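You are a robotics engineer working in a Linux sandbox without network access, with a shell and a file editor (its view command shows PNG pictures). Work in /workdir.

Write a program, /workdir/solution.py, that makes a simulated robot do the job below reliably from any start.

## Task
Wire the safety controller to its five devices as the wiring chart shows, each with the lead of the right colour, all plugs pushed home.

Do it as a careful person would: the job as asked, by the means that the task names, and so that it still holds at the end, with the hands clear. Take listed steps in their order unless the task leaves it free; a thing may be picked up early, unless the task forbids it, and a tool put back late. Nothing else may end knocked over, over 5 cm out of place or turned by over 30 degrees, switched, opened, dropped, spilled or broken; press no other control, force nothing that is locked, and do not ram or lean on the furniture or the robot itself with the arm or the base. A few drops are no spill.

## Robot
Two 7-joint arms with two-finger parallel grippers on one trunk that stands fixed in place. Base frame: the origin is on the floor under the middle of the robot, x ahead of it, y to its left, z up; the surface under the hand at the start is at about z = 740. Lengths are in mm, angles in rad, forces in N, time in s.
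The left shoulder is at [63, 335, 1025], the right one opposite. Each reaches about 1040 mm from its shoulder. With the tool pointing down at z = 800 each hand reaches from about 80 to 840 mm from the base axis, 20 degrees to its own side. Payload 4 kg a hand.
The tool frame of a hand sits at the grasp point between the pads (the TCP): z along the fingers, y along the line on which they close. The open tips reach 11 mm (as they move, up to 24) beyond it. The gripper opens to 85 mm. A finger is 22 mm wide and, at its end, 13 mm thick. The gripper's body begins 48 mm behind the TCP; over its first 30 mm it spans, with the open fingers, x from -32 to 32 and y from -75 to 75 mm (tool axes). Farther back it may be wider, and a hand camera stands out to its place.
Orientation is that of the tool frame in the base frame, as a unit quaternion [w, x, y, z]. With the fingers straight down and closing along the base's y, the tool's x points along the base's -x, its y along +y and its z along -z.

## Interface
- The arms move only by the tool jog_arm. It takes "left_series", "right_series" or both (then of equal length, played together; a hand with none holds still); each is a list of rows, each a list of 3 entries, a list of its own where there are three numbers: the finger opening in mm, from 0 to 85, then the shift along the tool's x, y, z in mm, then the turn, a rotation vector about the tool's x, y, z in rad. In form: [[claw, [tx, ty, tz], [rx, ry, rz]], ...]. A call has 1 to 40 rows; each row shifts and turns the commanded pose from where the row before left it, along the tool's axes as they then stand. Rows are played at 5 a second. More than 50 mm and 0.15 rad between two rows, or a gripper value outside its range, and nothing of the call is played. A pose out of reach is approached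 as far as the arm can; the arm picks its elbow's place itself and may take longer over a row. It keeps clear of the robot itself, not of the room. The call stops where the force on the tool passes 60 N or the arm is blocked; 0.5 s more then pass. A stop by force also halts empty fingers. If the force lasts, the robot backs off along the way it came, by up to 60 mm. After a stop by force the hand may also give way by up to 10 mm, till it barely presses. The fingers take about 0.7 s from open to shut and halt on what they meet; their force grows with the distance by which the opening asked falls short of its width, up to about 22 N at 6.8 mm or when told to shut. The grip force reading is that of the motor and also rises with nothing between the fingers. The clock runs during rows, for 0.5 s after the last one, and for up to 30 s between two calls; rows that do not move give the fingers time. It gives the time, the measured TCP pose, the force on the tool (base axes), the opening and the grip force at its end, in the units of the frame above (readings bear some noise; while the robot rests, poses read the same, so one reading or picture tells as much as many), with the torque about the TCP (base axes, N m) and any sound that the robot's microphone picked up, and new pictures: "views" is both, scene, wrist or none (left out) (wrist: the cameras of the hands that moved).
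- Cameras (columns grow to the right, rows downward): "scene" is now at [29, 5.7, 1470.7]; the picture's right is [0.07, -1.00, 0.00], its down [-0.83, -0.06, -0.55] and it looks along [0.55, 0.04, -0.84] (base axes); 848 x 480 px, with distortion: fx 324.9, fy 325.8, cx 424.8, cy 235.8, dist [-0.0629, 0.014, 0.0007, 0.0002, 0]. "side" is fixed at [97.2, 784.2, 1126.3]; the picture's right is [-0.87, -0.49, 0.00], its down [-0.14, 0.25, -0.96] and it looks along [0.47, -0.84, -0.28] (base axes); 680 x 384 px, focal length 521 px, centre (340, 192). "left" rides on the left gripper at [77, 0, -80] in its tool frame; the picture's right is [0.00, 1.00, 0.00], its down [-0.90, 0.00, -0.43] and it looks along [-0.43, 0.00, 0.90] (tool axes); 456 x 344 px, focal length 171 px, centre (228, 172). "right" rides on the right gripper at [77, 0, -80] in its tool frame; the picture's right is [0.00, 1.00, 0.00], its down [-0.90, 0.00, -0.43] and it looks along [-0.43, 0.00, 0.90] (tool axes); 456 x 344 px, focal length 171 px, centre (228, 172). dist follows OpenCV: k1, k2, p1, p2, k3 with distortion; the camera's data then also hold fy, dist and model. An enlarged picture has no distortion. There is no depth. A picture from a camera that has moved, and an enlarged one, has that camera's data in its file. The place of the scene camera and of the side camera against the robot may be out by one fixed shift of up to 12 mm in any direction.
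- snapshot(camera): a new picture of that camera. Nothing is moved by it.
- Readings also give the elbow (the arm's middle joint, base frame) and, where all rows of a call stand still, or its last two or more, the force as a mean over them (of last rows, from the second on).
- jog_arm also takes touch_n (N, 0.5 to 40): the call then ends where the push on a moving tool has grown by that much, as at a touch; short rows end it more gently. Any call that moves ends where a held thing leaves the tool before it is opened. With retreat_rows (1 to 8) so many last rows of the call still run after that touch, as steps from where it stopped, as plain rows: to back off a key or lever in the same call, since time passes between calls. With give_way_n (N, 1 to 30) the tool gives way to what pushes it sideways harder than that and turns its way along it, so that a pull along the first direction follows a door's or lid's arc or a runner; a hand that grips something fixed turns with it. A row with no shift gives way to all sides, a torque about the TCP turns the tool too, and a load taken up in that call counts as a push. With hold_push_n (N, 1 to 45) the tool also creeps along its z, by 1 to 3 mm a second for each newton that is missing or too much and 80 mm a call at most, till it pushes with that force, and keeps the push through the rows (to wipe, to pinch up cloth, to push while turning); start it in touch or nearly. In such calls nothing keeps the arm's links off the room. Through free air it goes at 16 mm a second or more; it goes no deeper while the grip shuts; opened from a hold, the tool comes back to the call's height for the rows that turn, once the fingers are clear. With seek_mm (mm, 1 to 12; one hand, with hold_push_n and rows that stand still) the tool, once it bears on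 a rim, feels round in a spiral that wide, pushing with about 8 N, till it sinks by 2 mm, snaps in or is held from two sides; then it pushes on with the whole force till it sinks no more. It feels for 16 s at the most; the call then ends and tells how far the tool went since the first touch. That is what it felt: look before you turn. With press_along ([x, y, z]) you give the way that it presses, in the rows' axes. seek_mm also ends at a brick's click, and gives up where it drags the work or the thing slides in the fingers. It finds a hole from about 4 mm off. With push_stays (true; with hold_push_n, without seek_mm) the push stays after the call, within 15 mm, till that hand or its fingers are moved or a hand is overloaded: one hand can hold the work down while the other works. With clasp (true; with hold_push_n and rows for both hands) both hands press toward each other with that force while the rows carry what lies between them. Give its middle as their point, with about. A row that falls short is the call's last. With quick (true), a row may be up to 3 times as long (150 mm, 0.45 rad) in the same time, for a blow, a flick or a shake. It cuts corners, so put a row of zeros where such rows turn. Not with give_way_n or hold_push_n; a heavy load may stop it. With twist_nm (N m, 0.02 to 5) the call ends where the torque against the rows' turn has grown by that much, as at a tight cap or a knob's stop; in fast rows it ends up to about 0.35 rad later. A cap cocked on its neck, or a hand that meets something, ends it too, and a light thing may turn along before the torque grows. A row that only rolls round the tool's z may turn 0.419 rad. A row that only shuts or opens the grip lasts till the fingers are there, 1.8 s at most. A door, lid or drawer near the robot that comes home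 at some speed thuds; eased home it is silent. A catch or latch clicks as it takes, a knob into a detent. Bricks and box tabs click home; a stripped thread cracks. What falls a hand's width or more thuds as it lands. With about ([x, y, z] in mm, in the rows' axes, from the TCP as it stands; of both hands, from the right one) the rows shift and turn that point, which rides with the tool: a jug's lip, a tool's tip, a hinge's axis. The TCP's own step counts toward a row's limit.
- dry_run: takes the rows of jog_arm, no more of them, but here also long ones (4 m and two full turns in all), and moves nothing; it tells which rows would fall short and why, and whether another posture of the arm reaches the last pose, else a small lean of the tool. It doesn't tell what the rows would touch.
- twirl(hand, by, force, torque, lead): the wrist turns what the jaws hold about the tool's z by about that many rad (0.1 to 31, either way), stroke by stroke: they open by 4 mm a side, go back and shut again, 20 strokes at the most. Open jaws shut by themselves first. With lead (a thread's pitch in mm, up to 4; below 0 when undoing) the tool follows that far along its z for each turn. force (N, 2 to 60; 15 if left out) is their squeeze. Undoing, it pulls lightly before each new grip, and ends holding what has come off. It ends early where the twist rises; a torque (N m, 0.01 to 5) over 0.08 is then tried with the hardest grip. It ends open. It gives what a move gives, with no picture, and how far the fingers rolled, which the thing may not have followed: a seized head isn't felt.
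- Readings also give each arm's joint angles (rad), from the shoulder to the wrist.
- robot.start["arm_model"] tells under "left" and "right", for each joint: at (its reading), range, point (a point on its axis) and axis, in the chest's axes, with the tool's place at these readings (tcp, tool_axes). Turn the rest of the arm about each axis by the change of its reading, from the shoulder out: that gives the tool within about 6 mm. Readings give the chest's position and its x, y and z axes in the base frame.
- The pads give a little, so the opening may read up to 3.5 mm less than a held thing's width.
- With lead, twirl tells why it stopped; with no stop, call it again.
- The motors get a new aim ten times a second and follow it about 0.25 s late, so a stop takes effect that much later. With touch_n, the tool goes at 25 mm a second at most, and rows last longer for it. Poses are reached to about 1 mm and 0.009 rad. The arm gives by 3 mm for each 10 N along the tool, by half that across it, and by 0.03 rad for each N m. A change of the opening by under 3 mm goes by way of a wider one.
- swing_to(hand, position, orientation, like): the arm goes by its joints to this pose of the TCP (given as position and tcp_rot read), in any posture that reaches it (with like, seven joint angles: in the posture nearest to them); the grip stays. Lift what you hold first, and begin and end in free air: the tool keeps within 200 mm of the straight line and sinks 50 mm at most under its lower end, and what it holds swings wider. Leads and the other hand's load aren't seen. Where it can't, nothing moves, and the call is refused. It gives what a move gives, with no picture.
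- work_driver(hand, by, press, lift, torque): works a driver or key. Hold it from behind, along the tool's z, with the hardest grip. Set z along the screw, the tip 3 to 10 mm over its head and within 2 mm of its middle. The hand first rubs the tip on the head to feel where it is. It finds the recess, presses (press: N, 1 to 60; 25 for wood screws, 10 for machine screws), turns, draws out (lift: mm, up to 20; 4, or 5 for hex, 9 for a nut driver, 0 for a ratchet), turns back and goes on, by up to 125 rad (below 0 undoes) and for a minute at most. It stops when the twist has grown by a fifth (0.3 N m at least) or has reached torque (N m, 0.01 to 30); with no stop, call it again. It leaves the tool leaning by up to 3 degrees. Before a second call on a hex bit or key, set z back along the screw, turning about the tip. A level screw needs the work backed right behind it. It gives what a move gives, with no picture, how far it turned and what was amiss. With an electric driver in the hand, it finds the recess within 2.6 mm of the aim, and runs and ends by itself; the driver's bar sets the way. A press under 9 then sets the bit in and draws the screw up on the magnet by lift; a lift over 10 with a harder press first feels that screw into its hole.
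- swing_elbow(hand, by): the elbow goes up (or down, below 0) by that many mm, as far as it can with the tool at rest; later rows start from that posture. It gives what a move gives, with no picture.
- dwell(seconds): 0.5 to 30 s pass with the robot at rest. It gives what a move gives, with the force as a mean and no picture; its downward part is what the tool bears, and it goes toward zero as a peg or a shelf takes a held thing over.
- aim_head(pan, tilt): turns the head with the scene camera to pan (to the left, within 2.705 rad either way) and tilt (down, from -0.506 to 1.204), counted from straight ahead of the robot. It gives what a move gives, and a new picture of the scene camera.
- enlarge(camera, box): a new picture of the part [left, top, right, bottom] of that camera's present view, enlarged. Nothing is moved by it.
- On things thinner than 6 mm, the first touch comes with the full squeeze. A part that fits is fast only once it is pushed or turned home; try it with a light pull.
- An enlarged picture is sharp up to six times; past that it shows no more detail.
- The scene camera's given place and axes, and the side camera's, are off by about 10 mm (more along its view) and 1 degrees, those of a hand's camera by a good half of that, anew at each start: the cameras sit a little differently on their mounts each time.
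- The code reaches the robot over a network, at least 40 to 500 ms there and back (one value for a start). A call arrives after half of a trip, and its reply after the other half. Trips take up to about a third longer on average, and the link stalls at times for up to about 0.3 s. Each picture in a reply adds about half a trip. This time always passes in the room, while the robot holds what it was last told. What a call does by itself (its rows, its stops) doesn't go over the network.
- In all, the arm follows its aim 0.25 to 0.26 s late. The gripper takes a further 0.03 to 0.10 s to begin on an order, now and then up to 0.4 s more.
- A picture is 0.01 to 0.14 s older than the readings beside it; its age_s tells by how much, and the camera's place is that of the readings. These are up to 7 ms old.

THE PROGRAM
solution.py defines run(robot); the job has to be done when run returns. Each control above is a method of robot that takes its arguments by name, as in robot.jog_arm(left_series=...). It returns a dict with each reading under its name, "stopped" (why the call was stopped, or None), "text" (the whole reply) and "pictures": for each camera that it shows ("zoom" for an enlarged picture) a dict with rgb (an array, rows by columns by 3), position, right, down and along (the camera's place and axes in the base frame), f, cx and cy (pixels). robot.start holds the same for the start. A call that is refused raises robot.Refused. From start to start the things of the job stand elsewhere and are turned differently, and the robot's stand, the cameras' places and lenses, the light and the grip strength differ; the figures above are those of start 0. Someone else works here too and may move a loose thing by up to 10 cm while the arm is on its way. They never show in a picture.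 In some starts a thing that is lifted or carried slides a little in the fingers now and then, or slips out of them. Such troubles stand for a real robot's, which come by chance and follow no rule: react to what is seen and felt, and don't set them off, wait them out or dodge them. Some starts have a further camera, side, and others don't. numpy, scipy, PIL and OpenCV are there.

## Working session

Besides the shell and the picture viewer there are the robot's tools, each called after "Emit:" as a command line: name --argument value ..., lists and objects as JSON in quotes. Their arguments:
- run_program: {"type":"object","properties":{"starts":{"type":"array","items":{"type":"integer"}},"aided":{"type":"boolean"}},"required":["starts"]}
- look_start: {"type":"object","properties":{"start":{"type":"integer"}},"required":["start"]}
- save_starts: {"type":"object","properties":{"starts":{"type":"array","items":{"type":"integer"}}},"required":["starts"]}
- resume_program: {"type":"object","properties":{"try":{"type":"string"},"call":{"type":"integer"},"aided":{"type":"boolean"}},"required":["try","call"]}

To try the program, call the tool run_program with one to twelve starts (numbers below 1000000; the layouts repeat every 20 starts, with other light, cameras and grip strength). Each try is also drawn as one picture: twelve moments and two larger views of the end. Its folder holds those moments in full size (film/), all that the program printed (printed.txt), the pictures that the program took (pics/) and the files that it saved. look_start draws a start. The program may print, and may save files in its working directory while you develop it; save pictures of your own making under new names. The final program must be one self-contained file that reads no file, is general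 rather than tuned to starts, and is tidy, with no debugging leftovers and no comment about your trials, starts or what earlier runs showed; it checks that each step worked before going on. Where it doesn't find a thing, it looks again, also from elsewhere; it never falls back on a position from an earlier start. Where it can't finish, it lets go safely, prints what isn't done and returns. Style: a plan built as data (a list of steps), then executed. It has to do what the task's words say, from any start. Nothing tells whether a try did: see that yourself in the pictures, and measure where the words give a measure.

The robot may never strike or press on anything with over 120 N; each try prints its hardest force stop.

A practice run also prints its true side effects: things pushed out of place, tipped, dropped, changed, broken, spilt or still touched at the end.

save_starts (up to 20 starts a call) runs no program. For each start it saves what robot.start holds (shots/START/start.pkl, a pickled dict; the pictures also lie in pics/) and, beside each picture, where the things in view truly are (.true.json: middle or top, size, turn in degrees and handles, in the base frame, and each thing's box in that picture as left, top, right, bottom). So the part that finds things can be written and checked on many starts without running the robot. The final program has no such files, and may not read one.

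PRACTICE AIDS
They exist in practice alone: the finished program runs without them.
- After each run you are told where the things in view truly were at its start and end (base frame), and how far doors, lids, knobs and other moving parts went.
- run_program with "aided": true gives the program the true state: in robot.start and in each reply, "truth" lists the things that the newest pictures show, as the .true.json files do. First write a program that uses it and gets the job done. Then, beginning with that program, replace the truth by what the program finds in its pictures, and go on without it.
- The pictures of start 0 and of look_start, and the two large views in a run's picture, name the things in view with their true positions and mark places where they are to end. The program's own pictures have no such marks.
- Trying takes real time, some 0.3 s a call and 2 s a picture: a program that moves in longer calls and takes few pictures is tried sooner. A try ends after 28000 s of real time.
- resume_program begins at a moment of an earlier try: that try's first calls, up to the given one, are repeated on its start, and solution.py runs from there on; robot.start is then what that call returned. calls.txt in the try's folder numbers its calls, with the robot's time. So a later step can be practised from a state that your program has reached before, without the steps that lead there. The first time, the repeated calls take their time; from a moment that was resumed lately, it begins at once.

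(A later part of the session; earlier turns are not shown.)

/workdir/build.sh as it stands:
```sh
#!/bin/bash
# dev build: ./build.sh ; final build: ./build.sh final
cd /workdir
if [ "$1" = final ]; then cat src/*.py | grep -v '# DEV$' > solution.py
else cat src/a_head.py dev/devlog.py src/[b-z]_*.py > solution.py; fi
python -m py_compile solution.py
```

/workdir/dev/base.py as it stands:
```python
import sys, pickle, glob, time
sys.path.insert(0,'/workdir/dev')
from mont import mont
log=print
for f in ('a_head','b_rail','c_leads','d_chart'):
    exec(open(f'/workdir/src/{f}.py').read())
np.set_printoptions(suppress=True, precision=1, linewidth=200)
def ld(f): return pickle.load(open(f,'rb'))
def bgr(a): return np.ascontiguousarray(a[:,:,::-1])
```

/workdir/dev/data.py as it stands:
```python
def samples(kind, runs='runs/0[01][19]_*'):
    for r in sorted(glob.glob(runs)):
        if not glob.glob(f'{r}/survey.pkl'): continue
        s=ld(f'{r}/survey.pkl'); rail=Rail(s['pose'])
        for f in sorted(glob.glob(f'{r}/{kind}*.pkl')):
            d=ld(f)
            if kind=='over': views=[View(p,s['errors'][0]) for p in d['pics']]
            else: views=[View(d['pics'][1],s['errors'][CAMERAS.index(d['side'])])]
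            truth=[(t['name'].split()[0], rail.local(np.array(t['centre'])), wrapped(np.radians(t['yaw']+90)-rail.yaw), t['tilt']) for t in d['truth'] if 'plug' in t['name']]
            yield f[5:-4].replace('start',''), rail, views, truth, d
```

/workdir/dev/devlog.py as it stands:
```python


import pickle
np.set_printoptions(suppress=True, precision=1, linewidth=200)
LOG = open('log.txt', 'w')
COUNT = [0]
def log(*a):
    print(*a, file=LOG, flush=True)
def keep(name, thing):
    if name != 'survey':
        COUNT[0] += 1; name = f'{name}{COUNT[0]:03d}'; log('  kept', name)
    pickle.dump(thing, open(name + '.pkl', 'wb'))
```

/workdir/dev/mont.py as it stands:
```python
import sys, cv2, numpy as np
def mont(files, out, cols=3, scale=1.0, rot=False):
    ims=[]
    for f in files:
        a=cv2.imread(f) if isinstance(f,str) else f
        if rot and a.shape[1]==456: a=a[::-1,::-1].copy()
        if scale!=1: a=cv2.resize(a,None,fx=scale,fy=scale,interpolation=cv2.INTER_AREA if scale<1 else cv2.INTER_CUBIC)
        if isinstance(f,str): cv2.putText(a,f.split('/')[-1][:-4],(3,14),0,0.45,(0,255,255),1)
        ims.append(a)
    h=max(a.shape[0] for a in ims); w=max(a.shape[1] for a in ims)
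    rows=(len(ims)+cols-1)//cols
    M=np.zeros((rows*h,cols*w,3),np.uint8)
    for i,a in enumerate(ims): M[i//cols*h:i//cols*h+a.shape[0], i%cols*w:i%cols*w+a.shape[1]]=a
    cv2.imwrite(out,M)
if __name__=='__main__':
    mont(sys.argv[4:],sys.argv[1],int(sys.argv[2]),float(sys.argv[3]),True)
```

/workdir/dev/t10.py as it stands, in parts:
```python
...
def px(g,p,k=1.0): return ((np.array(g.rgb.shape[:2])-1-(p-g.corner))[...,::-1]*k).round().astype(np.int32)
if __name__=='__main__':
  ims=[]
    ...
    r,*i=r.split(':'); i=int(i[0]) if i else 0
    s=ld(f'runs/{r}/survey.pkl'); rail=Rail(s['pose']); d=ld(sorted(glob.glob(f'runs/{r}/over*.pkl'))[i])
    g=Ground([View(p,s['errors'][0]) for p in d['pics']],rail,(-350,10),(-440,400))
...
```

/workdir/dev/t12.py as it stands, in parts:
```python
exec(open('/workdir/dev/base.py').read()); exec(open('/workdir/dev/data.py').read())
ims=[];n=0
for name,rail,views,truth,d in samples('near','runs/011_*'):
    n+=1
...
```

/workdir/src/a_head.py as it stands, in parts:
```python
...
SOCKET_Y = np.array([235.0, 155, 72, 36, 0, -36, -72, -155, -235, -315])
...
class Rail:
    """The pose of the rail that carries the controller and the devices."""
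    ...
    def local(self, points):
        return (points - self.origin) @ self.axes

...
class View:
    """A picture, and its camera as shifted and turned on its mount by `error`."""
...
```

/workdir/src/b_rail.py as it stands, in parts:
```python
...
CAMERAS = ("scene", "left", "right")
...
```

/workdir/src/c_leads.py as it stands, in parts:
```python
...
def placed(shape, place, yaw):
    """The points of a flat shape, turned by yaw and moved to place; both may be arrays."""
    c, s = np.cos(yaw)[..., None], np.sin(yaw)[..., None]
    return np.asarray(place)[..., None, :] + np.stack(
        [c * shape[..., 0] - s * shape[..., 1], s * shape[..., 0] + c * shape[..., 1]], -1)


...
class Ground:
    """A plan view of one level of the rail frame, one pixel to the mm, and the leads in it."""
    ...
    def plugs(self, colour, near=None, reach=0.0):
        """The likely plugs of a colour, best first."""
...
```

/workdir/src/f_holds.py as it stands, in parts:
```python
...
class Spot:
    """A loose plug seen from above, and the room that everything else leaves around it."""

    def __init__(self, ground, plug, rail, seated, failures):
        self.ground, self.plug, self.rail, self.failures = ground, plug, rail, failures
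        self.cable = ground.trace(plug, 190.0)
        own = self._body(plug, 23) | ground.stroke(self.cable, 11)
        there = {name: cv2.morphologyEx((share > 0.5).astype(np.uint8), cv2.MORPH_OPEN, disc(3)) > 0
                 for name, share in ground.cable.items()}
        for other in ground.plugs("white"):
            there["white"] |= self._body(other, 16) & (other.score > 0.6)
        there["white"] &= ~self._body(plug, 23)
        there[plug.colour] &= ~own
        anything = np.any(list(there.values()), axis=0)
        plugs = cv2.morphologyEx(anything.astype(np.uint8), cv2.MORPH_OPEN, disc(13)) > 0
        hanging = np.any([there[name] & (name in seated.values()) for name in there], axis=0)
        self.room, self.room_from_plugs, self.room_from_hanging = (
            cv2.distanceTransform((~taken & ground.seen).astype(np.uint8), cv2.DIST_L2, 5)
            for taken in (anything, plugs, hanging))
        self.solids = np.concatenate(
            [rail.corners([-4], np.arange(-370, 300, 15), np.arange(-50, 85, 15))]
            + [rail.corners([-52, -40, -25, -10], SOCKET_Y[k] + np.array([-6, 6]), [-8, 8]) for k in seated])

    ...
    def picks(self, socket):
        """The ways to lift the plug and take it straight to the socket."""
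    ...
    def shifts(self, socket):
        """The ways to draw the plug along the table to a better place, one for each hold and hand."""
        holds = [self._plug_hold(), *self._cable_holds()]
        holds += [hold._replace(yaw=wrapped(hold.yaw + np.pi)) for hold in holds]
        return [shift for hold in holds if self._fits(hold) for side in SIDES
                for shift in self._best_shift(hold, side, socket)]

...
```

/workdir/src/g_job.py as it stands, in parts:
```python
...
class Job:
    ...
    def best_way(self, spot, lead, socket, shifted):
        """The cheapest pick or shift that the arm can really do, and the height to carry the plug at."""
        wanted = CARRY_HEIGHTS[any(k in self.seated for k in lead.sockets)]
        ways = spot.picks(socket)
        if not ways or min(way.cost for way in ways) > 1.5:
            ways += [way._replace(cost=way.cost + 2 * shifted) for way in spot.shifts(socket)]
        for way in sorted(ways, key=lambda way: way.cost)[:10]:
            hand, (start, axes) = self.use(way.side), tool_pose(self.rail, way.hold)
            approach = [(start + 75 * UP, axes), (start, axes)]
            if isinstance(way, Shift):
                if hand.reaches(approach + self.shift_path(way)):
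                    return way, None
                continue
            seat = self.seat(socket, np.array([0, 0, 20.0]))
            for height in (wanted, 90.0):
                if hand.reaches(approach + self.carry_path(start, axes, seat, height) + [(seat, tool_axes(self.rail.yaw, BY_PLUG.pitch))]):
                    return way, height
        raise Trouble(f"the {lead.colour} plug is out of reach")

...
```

```bash
cd /workdir && sed -i "s/'c_leads','d_chart')/'c_leads','d_chart','e_hand','f_holds')/" dev/base.py && cat > dev/spotviz.py <<'E'
def px(g,p,k=1.0): return ((np.array(g.rgb.shape[:2])-1-(np.asarray(p)-g.corner))[...,::-1]*k).round().astype(np.int32)
def draw(spot,way,text,k=1.0):
    g=spot.ground; im=cv2.resize(bgr(np.clip(g.rgb,0,255).astype(np.uint8)[::-1,::-1]),None,fx=k,fy=k)
    box=np.array([[-19,8],[28,4],[28,-4],[-19,-8.]]); fing=np.array([[-11,13],[11,13],[11,-13],[-11,-13.]])
    cv2.polylines(im,[px(g,placed(box,spot.plug.place,spot.plug.yaw),k)],True,(255,0,255),1)
    for q in px(g,spot.cable,k)[::2]: cv2.circle(im,tuple(q),1,(0,0,0),-1)
    if way is not None:
        cv2.polylines(im,[px(g,placed(fing,way.hold.place,way.hold.yaw),k)],True,(0,0,0),1)
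        if isinstance(way,Shift):
            cv2.polylines(im,[px(g,placed(fing,way.place,way.yaw),k)],True,(255,255,0),1)
            cv2.polylines(im,[px(g,placed(box,way.plug_place,spot.plug.yaw+way.yaw-way.hold.yaw),k)],True,(255,255,0),1)
        text+=f' {type(way).__name__[0]}{way.side[0]} {way.cost:.1f} h{way.hold.cost:.1f} g{way.hold.gap}'
    cv2.putText(im,text,(2,im.shape[0]-4),0,0.36,(0,255,255),1)
    return im
E
cat > dev/t13.py <<'E'
exec(open('/workdir/dev/base.py').read()); exec(open('/workdir/dev/data.py').read()); exec(open('/workdir/dev/spotviz.py').read())
ims=[];n=0;T=[];last=None
for name,rail,views,truth,d in samples('near','runs/011_*'):
    c=rail.local(np.array(d['target']['centre'])).round(); colour=d['target']['name'].split()[0]
    if last is not None and np.linalg.norm(c-last)<5: continue
    last=c
    g=Ground(views,rail,(c[0]-130,min(10,c[0]+60)),(c[1]-90,c[1]+90))
    ps=g.plugs(colour,c[:2],25)
    if not ps: continue
    over=ld('runs/'+name.replace('_','_start').replace('near','over')[:-2]+f'{int(name[-2:])-1:02d}.pkl')
    seated={}
    for t in over['truth']:
        p=rail.local(np.array(t['centre']))
        if abs(p[2])<3 and p[0]>-20: seated[int(np.abs(SOCKET_Y-p[1]).argmin())]=t['name'].split()[0]
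    k=[k for k in dict(white=(6, 9), red=(1, 2), blue=(5, 7), green=(4, 8), yellow=(0, 3))[colour] if k not in seated][0]
    t=time.process_time()
    spot=Spot(g,ps[0],rail,seated,[])
    ways=spot.picks(k); n+=1
    if not ways or min(w.cost for w in ways)>1.5:
        ways+=spot.shifts(k); T.append(time.process_time()-t)
        ims.append(draw(spot,min(ways,key=lambda w:w.cost) if ways else None,name[4:6]+'/'+name[-2:],1.25))
print(n,len(ims),np.round(T,1))
mont(ims[:42],'v/a.png',7)
E
python dev/t13.py
```

```text
128 51 [0.3 0.4 0.5 0.5 0.4 0.5 0.2 0.2 0.7 0.4 0.4 0.4 0.3 0.3 0.3 0.3 0.4 0.2 0.2 0.4 0.6 0.5 0.5 0.9 0.4 0.5 0.4 0.4 0.3 0.3 0.2 0.4 0.3 0.3 0.3 0.2 0.2 0.1 0.2 0.3 0.9 1.  0.8 0.7 0.3 0.3 0.4 0.3 0.3
 0.2 0.3]
```

View /workdir/v/a.png

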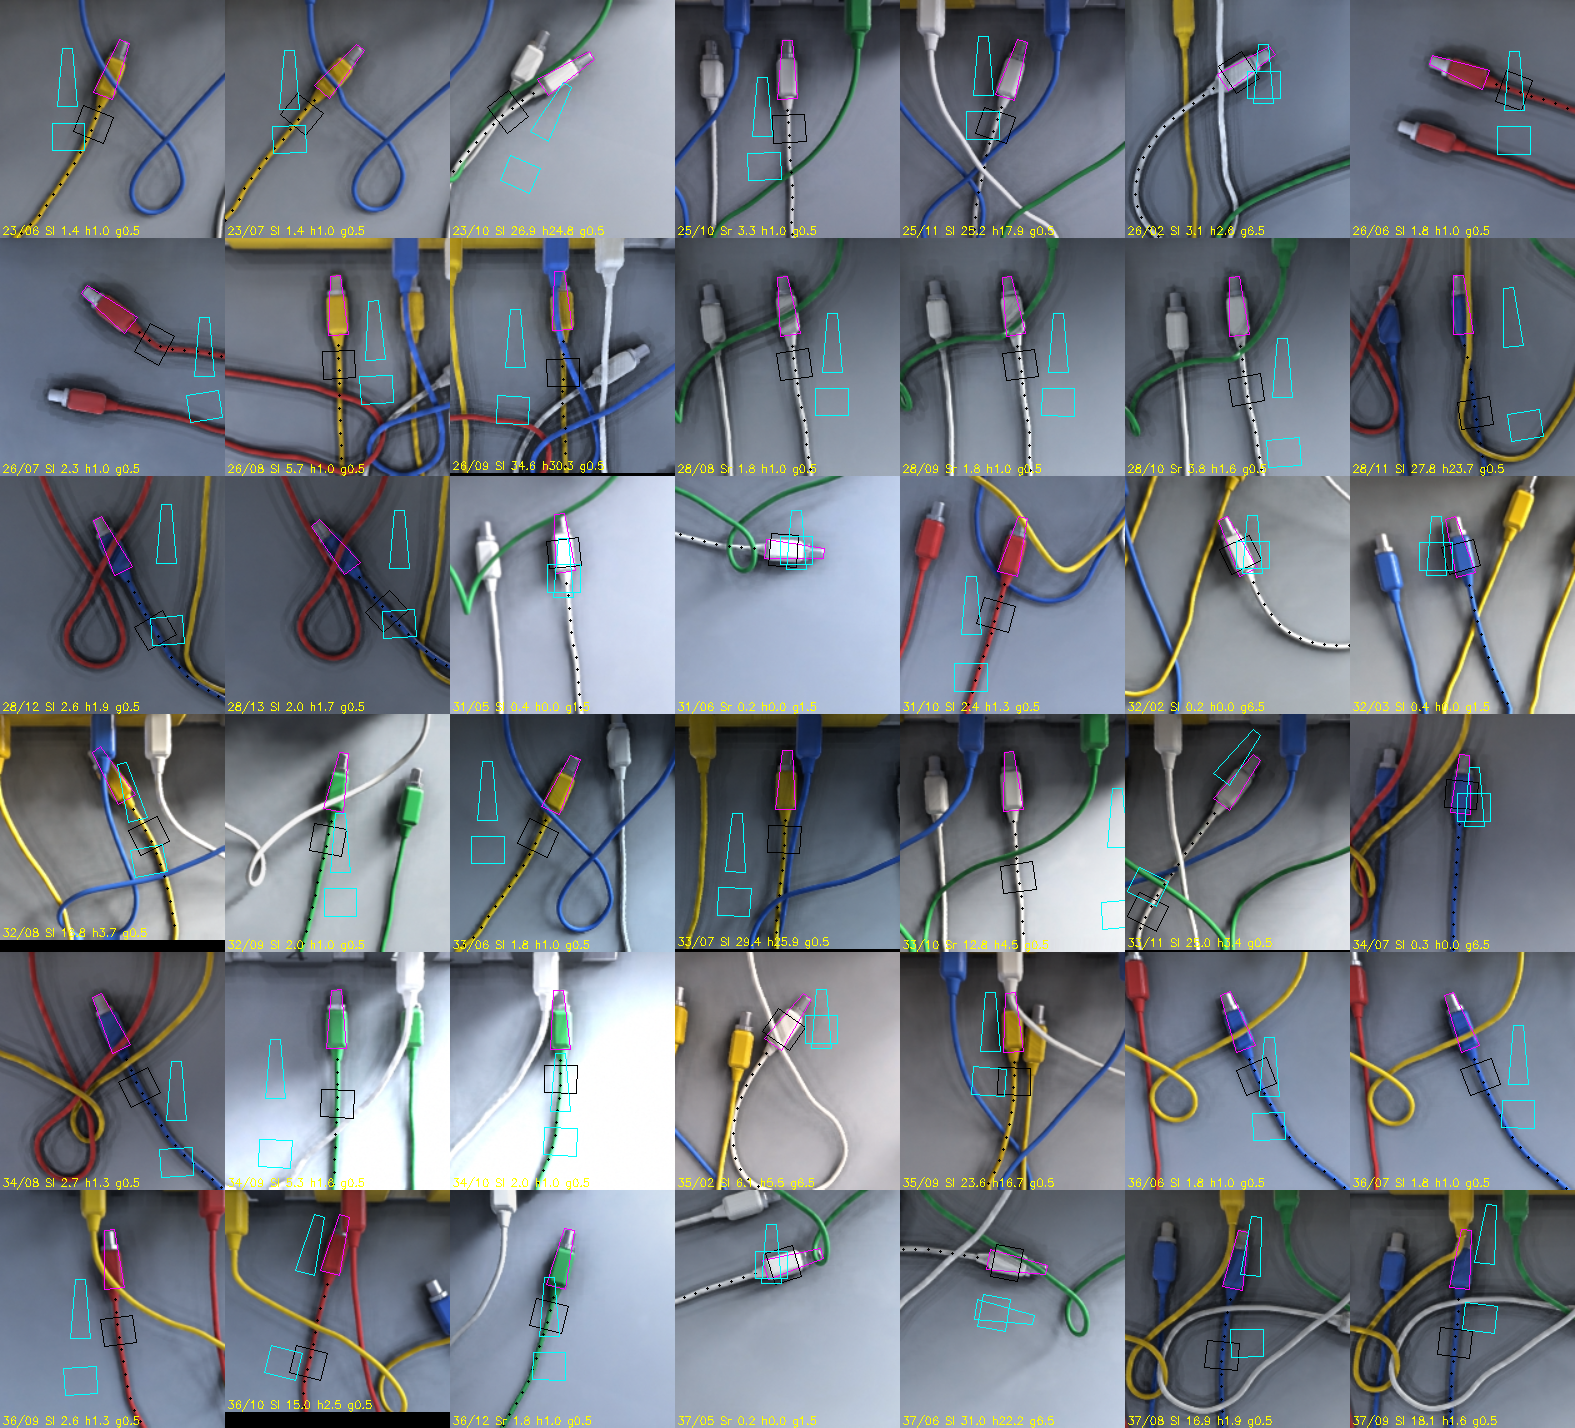

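```bash
cd /workdir && sed -i 's/cost=way.cost + 2 \* shifted/cost=way.cost + 1.5 + 2 * shifted/' src/g_job.py && ./build.sh
```

```text
(no output)
```

Emit:
run_program --starts '[40,43,45,46]'

```text
start 40: the program ran to its end; ended at 748 s after 272 calls; force stops 0; side effects: none; picture: runs/014_start40/film.png
truly, at the start (base frame, mm): red lead middle [451.0, 255.0, 743.0]; red plug middle [540.0, 349.0, 748.0], turned -57.0 degrees; red plug middle [574.0, 299.0, 748.0], turned -55.0 degrees; yellow lead middle [420.0, 104.0, 743.0]; yellow plug middle [544.0, 140.0, 748.0], turned -87.0 degrees; yellow plug middle [547.0, 80.0, 748.0], turned -87.0 degrees; green lead middle [405.0, -91.0, 744.0]; green plug middle [525.0, -140.0, 748.0], turned -125.0 degrees; green plug middle [491.0, -189.0, 748.0], turned -124.0 degrees; blue lead middle [408.0, 240.0, 745.0]; blue plug middle [539.0, 241.0, 748.0], turned -98.0 degrees; blue plug middle [524.0, 184.0, 748.0], turned -101.0 degrees; white lead middle [357.0, -65.0, 745.0]; white plug middle [465.0, 20.0, 748.0], turned -64.0 degrees; white plug middle [477.0, -43.0, 748.0], turned -65.0 degrees; wiring chart middle [806.0, 90.0, 913.0], turned -90.0 degrees
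truly, at the end (base frame, mm): red lead middle [504.0, 245.0, 766.0]; red plug middle [627.0, 285.0, 790.0], turned -90.0 degrees; red plug middle [627.0, 202.0, 790.0], turned -90.0 degrees; yellow lead middle [511.0, 268.0, 771.0]; yellow plug middle [627.0, 365.0, 790.0], turned -90.0 degrees; yellow plug middle [627.0, 166.0, 791.0], turned -90.0 degrees; green lead middle [524.0, -3.0, 776.0]; green plug middle [627.0, 130.0, 791.0], turned -89.0 degrees; green plug middle [627.0, -105.0, 791.0], turned -90.0 degrees; blue lead middle [510.0, 57.0, 768.0]; blue plug middle [627.0, 94.0, 790.0], turned -90.0 degrees; blue plug middle [627.0, -25.0, 790.0], turned -90.0 degrees; white lead middle [525.0, -49.0, 774.0]; white plug middle [627.0, 58.0, 790.0], turned -89.0 degrees; white plug middle [627.0, -185.0, 790.0], turned -91.0 degrees
yellow 3 the plug did not snap in
All five leads are wired and their plugs are home. 689.4

start 43: the program ran to its end; ended at 818 s after 282 calls; force stops 0; side effects: none; picture: runs/014_start43/film.png
truly, at the start (base frame, mm): red lead middle [502.0, 347.0, 743.0]; red plug middle [629.0, 372.0, 748.0], turned -93.0 degrees; red plug middle [627.0, 312.0, 748.0], turned -93.0 degrees; yellow lead middle [486.0, 86.0, 743.0]; yellow plug middle [614.0, 81.0, 748.0], turned -107.0 degrees; yellow plug middle [600.0, 22.0, 748.0], turned -110.0 degrees; green lead middle [366.0, -97.0, 741.0]; green plug middle [496.0, -91.0, 748.0], turned -101.0 degrees; green plug middle [484.0, -150.0, 748.0], turned -101.0 degrees; blue lead middle [505.0, 169.0, 743.0]; blue plug middle [631.0, 206.0, 748.0], turned -85.0 degrees; blue plug middle [631.0, 146.0, 748.0], turned -87.0 degrees; white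 lead middle [503.0, -109.0, 744.0]; white plug middle [631.0, -108.0, 748.0], turned -99.0 degrees; white plug middle [621.0, -168.0, 748.0], turned -99.0 degrees
truly, at the end (base frame, mm): red lead middle [554.0, 196.0, 766.0]; red plug middle [677.0, 235.0, 791.0], turned -90.0 degrees; red plug middle [677.0, 152.0, 790.0], turned -90.0 degrees; yellow lead middle [561.0, 217.0, 770.0]; yellow plug middle [677.0, 315.0, 791.0], turned -90.0 degrees; yellow plug middle [677.0, 116.0, 791.0], turned -90.0 degrees; green lead middle [598.0, -73.0, 787.0]; green plug middle [677.0, 79.0, 790.0], turned -88.0 degrees; green plug middle [677.0, -154.0, 789.0], turned -91.0 degrees; blue lead middle [555.0, -17.0, 765.0]; blue plug middle [677.0, 44.0, 790.0], turned -90.0 degrees; blue plug middle [677.0, -75.0, 790.0], turned -90.0 degrees; white lead middle [578.0, -93.0, 800.0]; white plug middle [677.0, 8.0, 791.0], turned -90.0 degrees; white plug middle [677.0, -235.0, 790.0], turned -90.0 degrees
All five leads are wired and their plugs are home. 766.9

start 45: the program ran to its end; ended at 992 s after 413 calls; force stops 0; side effects: none; picture: runs/014_start45/film.png
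truly, at the start (base frame, mm): red lead middle [400.0, 156.0, 743.0]; red plug middle [529.0, 177.0, 748.0], turned -94.0 degrees; red plug middle [524.0, 117.0, 748.0], turned -94.0 degrees; yellow lead middle [371.0, -85.0, 744.0]; yellow plug middle [502.0, -88.0, 748.0], turned -106.0 degrees; yellow plug middle [485.0, -147.0, 748.0], turned -101.0 degrees; green lead middle [269.0, -308.0, 742.0]; green plug middle [398.0, -292.0, 748.0], turned -96.0 degrees; green plug middle [391.0, -352.0, 748.0], turned -96.0 degrees; blue lead middle [330.0, -54.0, 743.0]; blue plug middle [421.0, 20.0, 748.0], turned -79.0 degrees; blue plug middle [472.0, -39.0, 748.0], turned -70.0 degrees; white lead middle [411.0, -229.0, 743.0]; white plug middle [537.0, -197.0, 748.0], turned -89.0 degrees; white plug middle [538.0, -257.0, 748.0], turned -89.0 degrees; wiring chart middle [756.0, -110.0, 913.0], turned -90.0 degrees
truly, at the end (base frame, mm): red lead middle [455.0, 43.0, 764.0]; red plug middle [577.0, 85.0, 790.0], turned -90.0 degrees; red plug middle [577.0, 2.0, 790.0], turned -90.0 degrees; yellow lead middle [474.0, 51.0, 768.0]; yellow plug middle [577.0, 165.0, 791.0], turned -89.0 degrees; yellow plug middle [577.0, -34.0, 791.0], turned -90.0 degrees; green lead middle [468.0, -195.0, 764.0]; green plug middle [577.0, -70.0, 790.0], turned -89.0 degrees; green plug middle [577.0, -305.0, 790.0], turned -90.0 degrees; blue lead middle [517.0, -91.0, 773.0]; blue plug middle [577.0, -106.0, 790.0], turned -90.0 degrees; blue plug middle [576.0, -224.0, 789.0], turned -92.0 degrees; white lead middle [477.0, -250.0, 767.0]; white plug middle [577.0, -142.0, 791.0], turned -90.0 degrees; white plug middle [577.0, -384.0, 790.0], turned -91.0 degrees
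All five leads are wired and their plugs are home. 952.6

start 46: the program ran to its end; ended at 847 s after 308 calls; force stops 0; side effects: none; picture: runs/014_start46/film.png
truly, at the start (base frame, mm): red lead middle [489.0, 92.0, 744.0]; red plug middle [586.0, 174.0, 748.0], turned -70.0 degrees; red plug middle [617.0, 122.0, 748.0], turned -60.0 degrees; yellow lead middle [518.0, -95.0, 743.0]; yellow plug middle [643.0, -60.0, 748.0], turned -88.0 degrees; yellow plug middle [645.0, -120.0, 748.0], turned -88.0 degrees; green lead middle [361.0, -305.0, 740.0]; green plug middle [486.0, -291.0, 748.0], turned -98.0 degrees; green plug middle [485.0, -350.0, 748.0], turned -97.0 degrees; blue lead middle [459.0, 51.0, 743.0]; blue plug middle [589.0, 50.0, 748.0], turned -102.0 degrees; blue plug middle [575.0, -7.0, 748.0], turned -104.0 degrees; white lead middle [397.0, -225.0, 743.0]; white plug middle [519.0, -174.0, 748.0], turned -80.0 degrees; white plug middle [523.0, -233.0, 748.0], turned -84.0 degrees; wiring chart middle [859.0, -98.0, 913.0], turned -90.0 degrees
truly, at the end (base frame, mm): red lead middle [561.0, 13.0, 766.0]; red plug middle [677.0, 85.0, 791.0], turned -90.0 degrees; red plug middle [677.0, 2.0, 790.0], turned -89.0 degrees; yellow lead middle [565.0, 49.0, 765.0]; yellow plug middle [677.0, 165.0, 790.0], turned -90.0 degrees; yellow plug middle [677.0, -34.0, 790.0], turned -90.0 degrees; green lead middle [569.0, -185.0, 763.0]; green plug middle [677.0, -70.0, 790.0], turned -90.0 degrees; green plug middle [677.0, -305.0, 791.0], turned -90.0 degrees; blue lead middle [579.0, -114.0, 770.0]; blue plug middle [677.0, -106.0, 791.0], turned -90.0 degrees; blue plug middle [677.0, -225.0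, 790.0], turned -90.0 degrees; white lead middle [569.0, -264.0, 766.0]; white plug middle [677.0, -142.0, 790.0], turned -90.0 degrees; white plug middle [677.0, -385.0, 790.0], turned -90.0 degrees
white 6 the fingers closed to 0.0 mm
red 1 the plug did not snap in
All five leads are wired and their plugs are home. 844.4
```

```bash
cd /workdir && cat > dev/lg.sh <<'E'
r=$1; shift
for s in "$@"; do echo "--- $s"; grep -E '^(order|==|  depth|  trouble|  FAILED|  pressed|  dry (left|right) [^e])' runs/${r}_start$s/log.txt | sed -e 's/array//g' -e "s/[][(),':]//g" | cut -c1-150 | awk '/^==/{printf "\n%s", $0; next} {printf " |%s", $0}' | tr -s ' ' | cut -c1-230; echo; grep check runs/${r}_start$s/log.txt | awk '{printf "%s%s:%s%s ", substr($2,1,1),$3,$4,($5=="True"?"E":"")}'; echo; grep -o "heard: [^]]*" runs/${r}_start$s/log.txt | sort | uniq -c | tr -s ' \n' ' '; echo; done
E
bash dev/lg.sh 014 40 43 45 46
```

```text
--- 40
 |order white 9 white 6 blue 7 blue 5 red 2 red 1 yellow 0 yellow 3 green 4 green 8
== white 9 -164. -174.8 0.44 Pick right 0.1 plug -167.6 -176.5 0.44 1.5 120.0 | depth 2.4 0.8 1.7 snap
== white 6 -173.4 -109.3 0.76 Pick left 0.0 plug -176.3 -112.1 0.76 1.5 160.0 | depth -0.1 -1. 1.6 snap
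== blue 7 -118.9 53.6 -0.17 Pick left 0.0 plug -122.8 54.3 -0.17 1.5 120.0 | depth 1.1 -0.5 1.2 snap
== blue 5 -98.1 107.6 0.91 Pick left 0.0 plug -100.5 104.4 0.91 1.5 160.0 | depth 1.1 -0.4 1. snap
== red 2 -68.6 168.1 0.6 Pick left 0.0 plug -71.8 165.9 0.6 1.5 120.0 | depth 0.6 -0.1 1.1 snap
== red 1 -102.7 218.9 0.59 Pick left 0.0 plug -106. 216.6 0.59 1.5 160.0 | depth -0.3 0.1 0.8 snap
== yellow 0 -98. 9.8 0.05 Pick left 0.0 plug -102. 9.6 0.05 1.5 120.0 | depth 0.5 0.1 1.2 snap
== yellow 3 -92.6 -43.7 -0.95 Shift left 3.0 cable -117.5 -8.7 -0.95 0.5 -20. 0. np.float640.95
== yellow 3 -100.9 -27. -0.9 Shift left 3.7 plug -103.4 -23.8 -0.9 6.5 0. 10. np.float640.9
== yellow 3 -99.6 -17.3 -0.66 Pick left 0.2 plug -102.8 -14.9 -0.66 1.5 160.0 | depth -6.5 -0.1 -2.9 None | trouble the plug did not snap in
== yellow 3 -97.4 -18.2 -0.76 Shift left 6.8 cable -128.7 11.4 -0.8 0.5 -10. 10. np.float640.76
== yellow 3 -102. 5.6 -0.49 Pick left 0.7 plug -105.5 7.5 -0.49 1.5 160.0 | depth 0.5 0.4 1.3 snap
== green 4 -117.4 -265.9 -1.07 Shift right 3.1 cable -141.3 -218.6 -1.14 0.5 -10. 0. np.float641.07
== green 4 -94. -232.1 -0.17 Pick left 0.0 plug -97.9 -231.4 -0.17 1.5 120.0 | depth 2. -0.3 1.1 snap
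== green 8 -110.6 -302. -1.1 Pick right 0.0 plug -112.4 -298.4 -1.1 6.5 160.0 | depth -1.9 0.4 3. snap |order 

r1:0.0 r2:0.0 y0:0.5 y3:-0.5 g4:0.0 g8:0.0 b5:1.0 b7:0.0 w6:1.5 w9:0.5 
 10 heard: snap' 
--- 43
 |order blue 7 blue 5 red 2 red 1 yellow 0 yellow 3 green 4 green 8 white 6 white 9
== blue 7 -62.8 66.8 0.06 Pick left 0.3 plug -66.7 66.5 0.06 1.5 120.0 | depth -0.3 1. 1. snap
== blue 5 -59.3 119.3 0.89 Shift left 4.3 cable -92.2 77.8 0.93 0.5 -60. -10. np.float64-0.89
== blue 5 -109.8 91.4 0.84 Pick left 0.0 plug -112.5 88.4 0.84 1.5 160.0 | depth 1.2 -0.7 0.9 snap
== red 2 -66.5 231.8 -0.03 Pick left 0.0 plug -70.5 231.9 -0.03 1.5 120.0 | depth 0.1 -0.3 1.3 snap
== red 1 -60.3 288.6 0.7 Shift left 3.5 cable -93.2 261. 0.7 0.5 -50. 0. np.float64-0.7
== red 1 -107.2 279.2 0.84 Pick left 0.0 plug -109.9 276.2 0.84 1.5 160.0 | depth 0.8 0.1 0.9 snap
== yellow 0 -78.2 0.9 -0.28 Pick left 0.0 plug -82.1 2. -0.28 1.5 120.0 | depth 0.1 0.2 1.4 snap
== yellow 3 -89.6 -52. -0.99 Shift left 3.1 cable -113.3 -16.1 -0.99 0.5 -30. 10. np.float640.99
== yellow 3 -107.7 -25.9 -0.91 Shift left 3.7 plug -110.1 -22.7 -0.91 1.5 0. 10. np.float640.91
== yellow 3 -107.9 -9.4 -0.78 Pick left 0.3 plug -110.7 -6.6 -0.78 1.5 160.0 | depth -0.4 -0.5 1.2 snap
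== green 4 -196.2 -171.3 -0.2 Pick left 0.0 plug -200.1 -170.5 -0.2 6.5 120.0 | depth 1.3 -0.4 1.1 snap
== green 8 -200.6 -237.5 -1.28 Pick right 0.1 plug -201.8 -233.6 -1.28 1.5 160.0 | depth 1. 0.2 1.3 snap
== white 6 -72.8 -184.1 -0.57 Shift left 9.3 cable -108.9 -160.8 -0.63 0.5 -20. 0. np.float640.29
== white 6 -88.3 -179.1 -0.41 Pick left 0.1 plug -91.9 -177.5 -0.41 1.5 120.0 | depth 1.3 -0.5 1.1 snap
== white 9 -96.6 -220.1 -0.79 Shift left 24.4 plug -99.4 -217.3 -0.79 1.5 -20. -40. np.float640.79
== white 9 -102.2 -264.4 -0.82 Pick right 0.0 plug -105. -261.5 -0.82 1.5 160.0 | depth 2.9 0.2 0.5 snap |order 

r1:0.0 r2:0.0 y0:0.0 y3:0.0 g4:1.0 g8:2.0 b5:1.0 b7:1.0 w6:1.5 w9:0.0 
 10 heard: snap' 
--- 45
 |order blue 7 blue 5 red 2 red 1 yellow 0 yellow 3 green 4 green 8 white 9 white 6
== blue 7 -120.5 31.5 0.38 Pick right 0.0 plug -124.2 30. 0.38 1.5 120.0 | depth 0.1 1. 2. snap
== blue 5 -155.7 102.2 0.88 Pick left 0.0 plug -158.3 99.1 0.88 1.5 160.0 | depth -0.1 1.1 1.9 snap
== red 2 -68.5 186.5 -0.07 Pick left 0.0 plug -72.5 186.8 -0.07 1.5 120.0 | depth 0.6 0.4 0.8 snap
== red 1 -60.3 244.6 0.48 Pick left 0.0 plug -63.8 242.8 0.48 1.5 160.0 | depth -0. 0.5 1.2 snap
== yellow 0 -111.5 -3.4 0.68 Pick left 0.0 plug -114.7 -5.9 0.68 1.5 120.0 | depth 0.5 -0.8 1.4 snap
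== yellow 3 -61.8 -87.6 -0.44 Shift left 21.2 cable -100.3 -68.5 -0.52 0.5 -20. 40. np.float640.0
== yellow 3 -99.3 -71.4 -0.49 Pick right 0.0 plug -102.8 -69.5 -0.49 6.5 160.0 | depth 2.3 1.3 1.1 snap
== green 4 -193.7 -222.3 -0.12 Pick right 0.0 plug -197.7 -221.8 -0.12 6.5 120.0 | depth 3.1 0.3 1.7 snap
== green 8 -193.9 -278.8 -1.31 Pick right 0.1 plug -195. -275. -1.31 1.5 160.0 | depth 3.5 1. 0.8 snap
== white 9 -54.5 -187.8 0.02 Shift right 3.6 cable -97.5 -189. 0.02 0.5 -40. 30. np.float64-0.02
== white 9 -92.2 -162.4 0.1 Pick right 0.0 plug -96.2 -162.8 0.1 1.5 120.0 | depth 0.8 0.7 1.2 snap
== white 6 -25.5 -126.6 -0.39 Shift left 10.1 cable -94.5 -103.2 -0.13 0.5 -60. -40. np.float640.0
== white 6 -28.5 -121.3 -0.11 Shift left 7.7 cable -91.2 -117.1 0.04 0.5 -70. -30. np.float640.11
== white 6 -44.5 -86.9 0.3 Shift left 7.8 cable -85.6 -99.5 0.32 0.5 -60. -20. np.float64-0.3
== white 6 -62.2 -74.8 0.38 Shift left 9.8 cable -101.8 -91.4 0.45 0.5 -40. -50. np.float64-0.38
== white 6 -41.2 -88.2 0.28 Shift left 12.2 cable -91.7 -104.3 0.3 0.5 -60. -30. np.float64-0.28
== white 6 -45.2 -84.9 0.3 Shift left 13.8 cable -86.1 -98.3 0.32 0.5 -60. -20. np.float64-0.3
== white 6 -48.4 -60.4 0.48 Shift left 15.9 cable -86.5 -80.4 0.48 0.5 -60. -40. np.float64-0.48
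== white 6 -55.5 -69.5 0.41 Shift left 17.8 cable -94.5 -87.6 0.47 0.5 -50. -40. np.float64-0.41
== white 6 -49.3 -74. 0.37 Shift left 19.8 cable -89.4 -89.5 0.41 0.5 -60. -30. np.float64-0.37 | FAILED plug the white lead into its controller the plug would not go in |order white 6
== white 6 -37.5 -51.4 0.54 Shift left 7.4 cable -91.4 -84. 0.54 0.5 -70. -70. np.float640.0
== white 6 -91.3 -93.9 0.34 Shift left 4.1 plug -95.1 -95.2 0.34 1.5 -20. -20. np.float64-0.34
== white 6 -106.1 -110.1 0.08 Pick right 0.0 plug -110.1 -110.5 0.08 1.5 160.0 | depth 0. 1.3 1.2 snap |order 

r1:0.5 r2:0.0 y0:0.0 y3:-0.5 g4:0.5 g8:0.5 b5:0.5 b7:1.0 w6:NoneE w9:-0.5 r1:0.0 r2:-0.5 y0:0.0 y3:-0.5 g4:1.0 g8:0.5 b5:0.5 b7:1.0 w6:-0.5 w9:-0.5 
 10 heard: snap' 
--- 46
 |order yellow 0 yellow 3 green 4 green 8 white 9 white 6 blue 7 blue 5 red 2 red 1
== yellow 0 -48.2 10. 0.04 Pick left 0.1 plug -52.2 9.8 0.04 1.5 120.0 | depth 2.5 0.3 0.5 snap
== yellow 3 -44.9 -42.2 -0.87 Shift left 6.2 cable -85.7 5.8 -0.87 0.5 -50. 30. np.float640.0
== yellow 3 -94.3 -10.9 -0.84 Pick right 0.0 plug -97. -7.9 -0.84 1.5 160.0 | depth 0.9 0.1 1.2 snap
== green 4 -206.5 -220.8 -0.14 Pick right 0.0 plug -210.4 -220.3 -0.14 1.5 120.0 | depth 1.8 -0.1 1.4 snap
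== green 8 -206.4 -277.2 -1.09 Pick right 0.0 plug -208.2 -273.7 -1.09 1.5 160.0 | depth -1.4 -0.1 1.2 snap
== white 9 -139.5 -133.8 0.29 Pick right 0.6 plug -143.3 -134.9 0.29 1.5 120.0 | depth 0.1 -0.4 1.6 snap
== white 6 -183.5 -77.6 0.46 Shift left 3.3 cable -221.2 -98.2 0.65 0.5 -30. 30. np.float64-0.46 | trouble the fingers closed to 0.0 mm
== white 6 -197. -74. 1.47 Pick left 4.4 plug -197.4 -78. 1.47 6.5 160.0 | depth 0.2 -1.2 1.1 snap
== blue 7 -116.2 64.5 -0.21 Shift left 7.6 cable -206.9 85. -0.18 0.5 -50. -10. np.float640.0
== blue 7 -162.2 63. -0.06 Pick right 0.0 plug -166.2 63.2 -0.06 6.5 120.0 | depth -1.5 -1.8 0.7 snap
== blue 5 -94.3 145.6 0.64 Pick right 0.2 plug -97.5 143.2 0.64 6.5 160.0 | depth -0.6 0.4 1.8 snap
== red 2 -71.1 192.8 1.26 Shift left 6.5 cable -90.3 132.8 1.26 0.5 -30. -30. np.float640.0
== red 2 -97.1 164.3 1.31 Pick left 0.1 plug -98.2 160.4 1.31 1.5 120.0 | depth 1. -1. 1.7 snap
== red 1 -120.3 217.7 1.17 Shift left 1.9 plug -121.8 214. 1.17 6.5 -20. 10. np.float64-1.17
== red 1 -127.1 232.4 1.04 Pick left 0.0 plug -129.2 229. 1.04 1.5 160.0 | depth -2.9 -1.3 1.8 None | trouble the plug did not snap in
== red 1 -127.9 230.9 1.03 Shift left 7.3 cable -150.1 194.1 1.05 0.5 -50. 10. np.float64-1.03
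== red 1 -168.4 224. 0.71 Pick left 0.0 plug -171.5 221.4 0.71 1.5 160.0 | depth 0.1 -1.2 1.5 snap |order 

r1:0.0 r2:0.5 y0:0.5 y3:0.5 g4:2.0 g8:-0.5 b5:0.0 b7:0.5 w6:1.5 w9:0.0 
 10 heard: snap' 1 heard: thud' 
```

View /workdir/runs/014_start45/film.png

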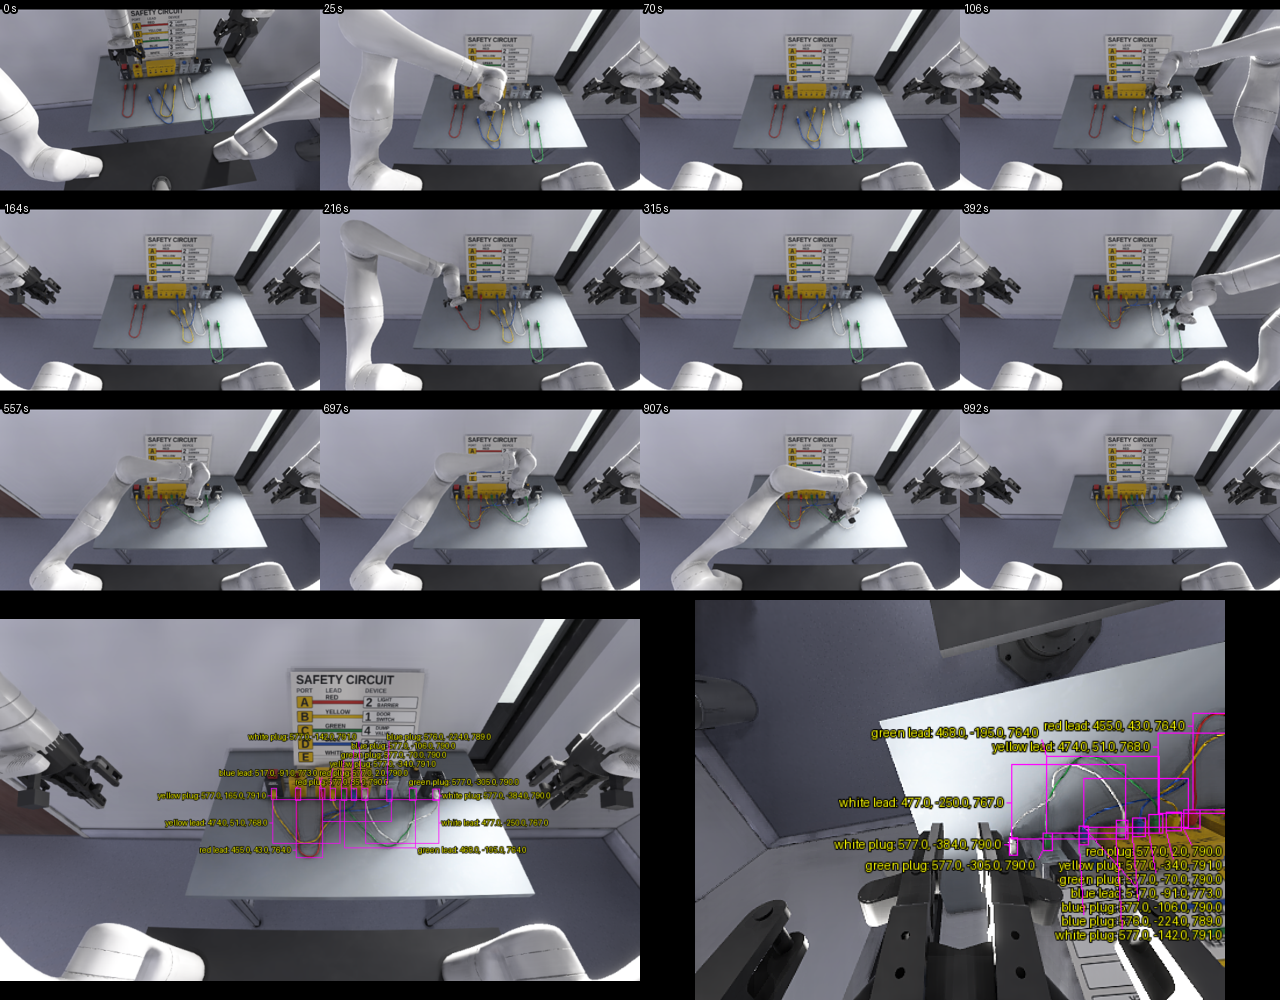

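```bash
cd /workdir && cat > dev/nv.py <<'E'
# usage: nv.py RUN:n,n,n ... (near numbers; a-b ranges) -> v/a.png
exec(open('/workdir/dev/base.py').read()); exec(open('/workdir/dev/spotviz.py').read())
import os
SOCK=dict(white=(6, 9), red=(1, 2), blue=(5, 7), green=(4, 8), yellow=(0, 3))
def spot_of(r,n):
    s=ld(f'runs/{r}/survey.pkl'); rail=Rail(s['pose']); d=ld(f'runs/{r}/near{n:03d}.pkl')
    v=View(d['pic'],s['errors'][CAMERAS.index(d['side'])]); g=Ground([v],rail,d['xs'],d['ys'])
    ps=[p for p in g.plugs(d['colour'],d['place'],140.) if p.score>0.4 and p.place[0]<-10]
    if not ps: return g,None,d
    p=max(ps,key=lambda p:p.score-np.linalg.norm(p.place-d['place'])/120)
    return g,Spot(g,p,rail,d['seated'],d['failures']),d
if __name__=='__main__':
  ims=[]
  for a in sys.argv[1:]:
    r,sel=a.split(':'); ns=[]
    for x in sel.split(','):
        lo,*hi=x.split('-'); ns+=list(range(int(lo),int(hi[0] if hi else lo)+1))
    for n in ns:
        if not os.path.exists(f'runs/{r}/near{n:03d}.pkl'): continue
        g,spot,d=spot_of(r,n)
        if spot is None: ims.append(bgr(np.clip(g.rgb,0,255).astype(np.uint8)[::-1,::-1])); continue
        k=d.get('socket',[k for k in SOCK[d['colour']] if k not in d['seated']][0])
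        ways=spot.picks(k)
        if not ways or min(w.cost for w in ways)>1.5: ways+=[w._replace(cost=w.cost+1.5) for w in spot.shifts(k)]
        ims.append(draw(spot,min(ways,key=lambda w:w.cost) if ways else None,f'{r[9:]}/{n}',1.3))
  mont(ims,'v/a.png',4)
E
grep -n -E 'kept|== white' runs/014_start45/log.txt | tail -32 | cut -c1-40 | tr '\n' ' '; python dev/nv.py 014_start45:18-40
```

```text
194:== white 9 [ -54.5 -187.8] 0.02 Shif 206:  kept near021 209:== white 9 [ -92.2 -162.4] 0.1 Pick  223:  kept over022 225:  kept near023 229:== white 6 [ -25.5 -126.6] -0.39 Shi 242:  kept near024 246:== white 6 [ -28.5 -121.3] -0.11 Shi 259:  kept near025 263:== white 6 [-44.5 -86.9] 0.3 Shift l 276:  kept near026 280:== white 6 [-62.2 -74.8] 0.38 Shift  293:  kept near027 297:== white 6 [-41.2 -88.2] 0.28 Shift  310:  kept near028 314:== white 6 [-45.2 -84.9] 0.3 Shift l 327:  kept near029 331:== white 6 [-48.4 -60.4] 0.48 Shift  344:  kept near030 348:== white 6 [-55.5 -69.5] 0.41 Shift  361:  kept near031 365:== white 6 [-49.3 -74. ] 0.37 Shift  378:  kept near032 384:  kept over033 396:  kept over034 398:  kept near035 402:== white 6 [-37.5 -51.4] 0.54 Shift  415:  kept near036 419:== white 6 [-91.3 -93.9] 0.34 Shift  431:  kept near037 435:== white 6 [-106.1 -110.1] 0.08 Pick 449:  kept over038 
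```

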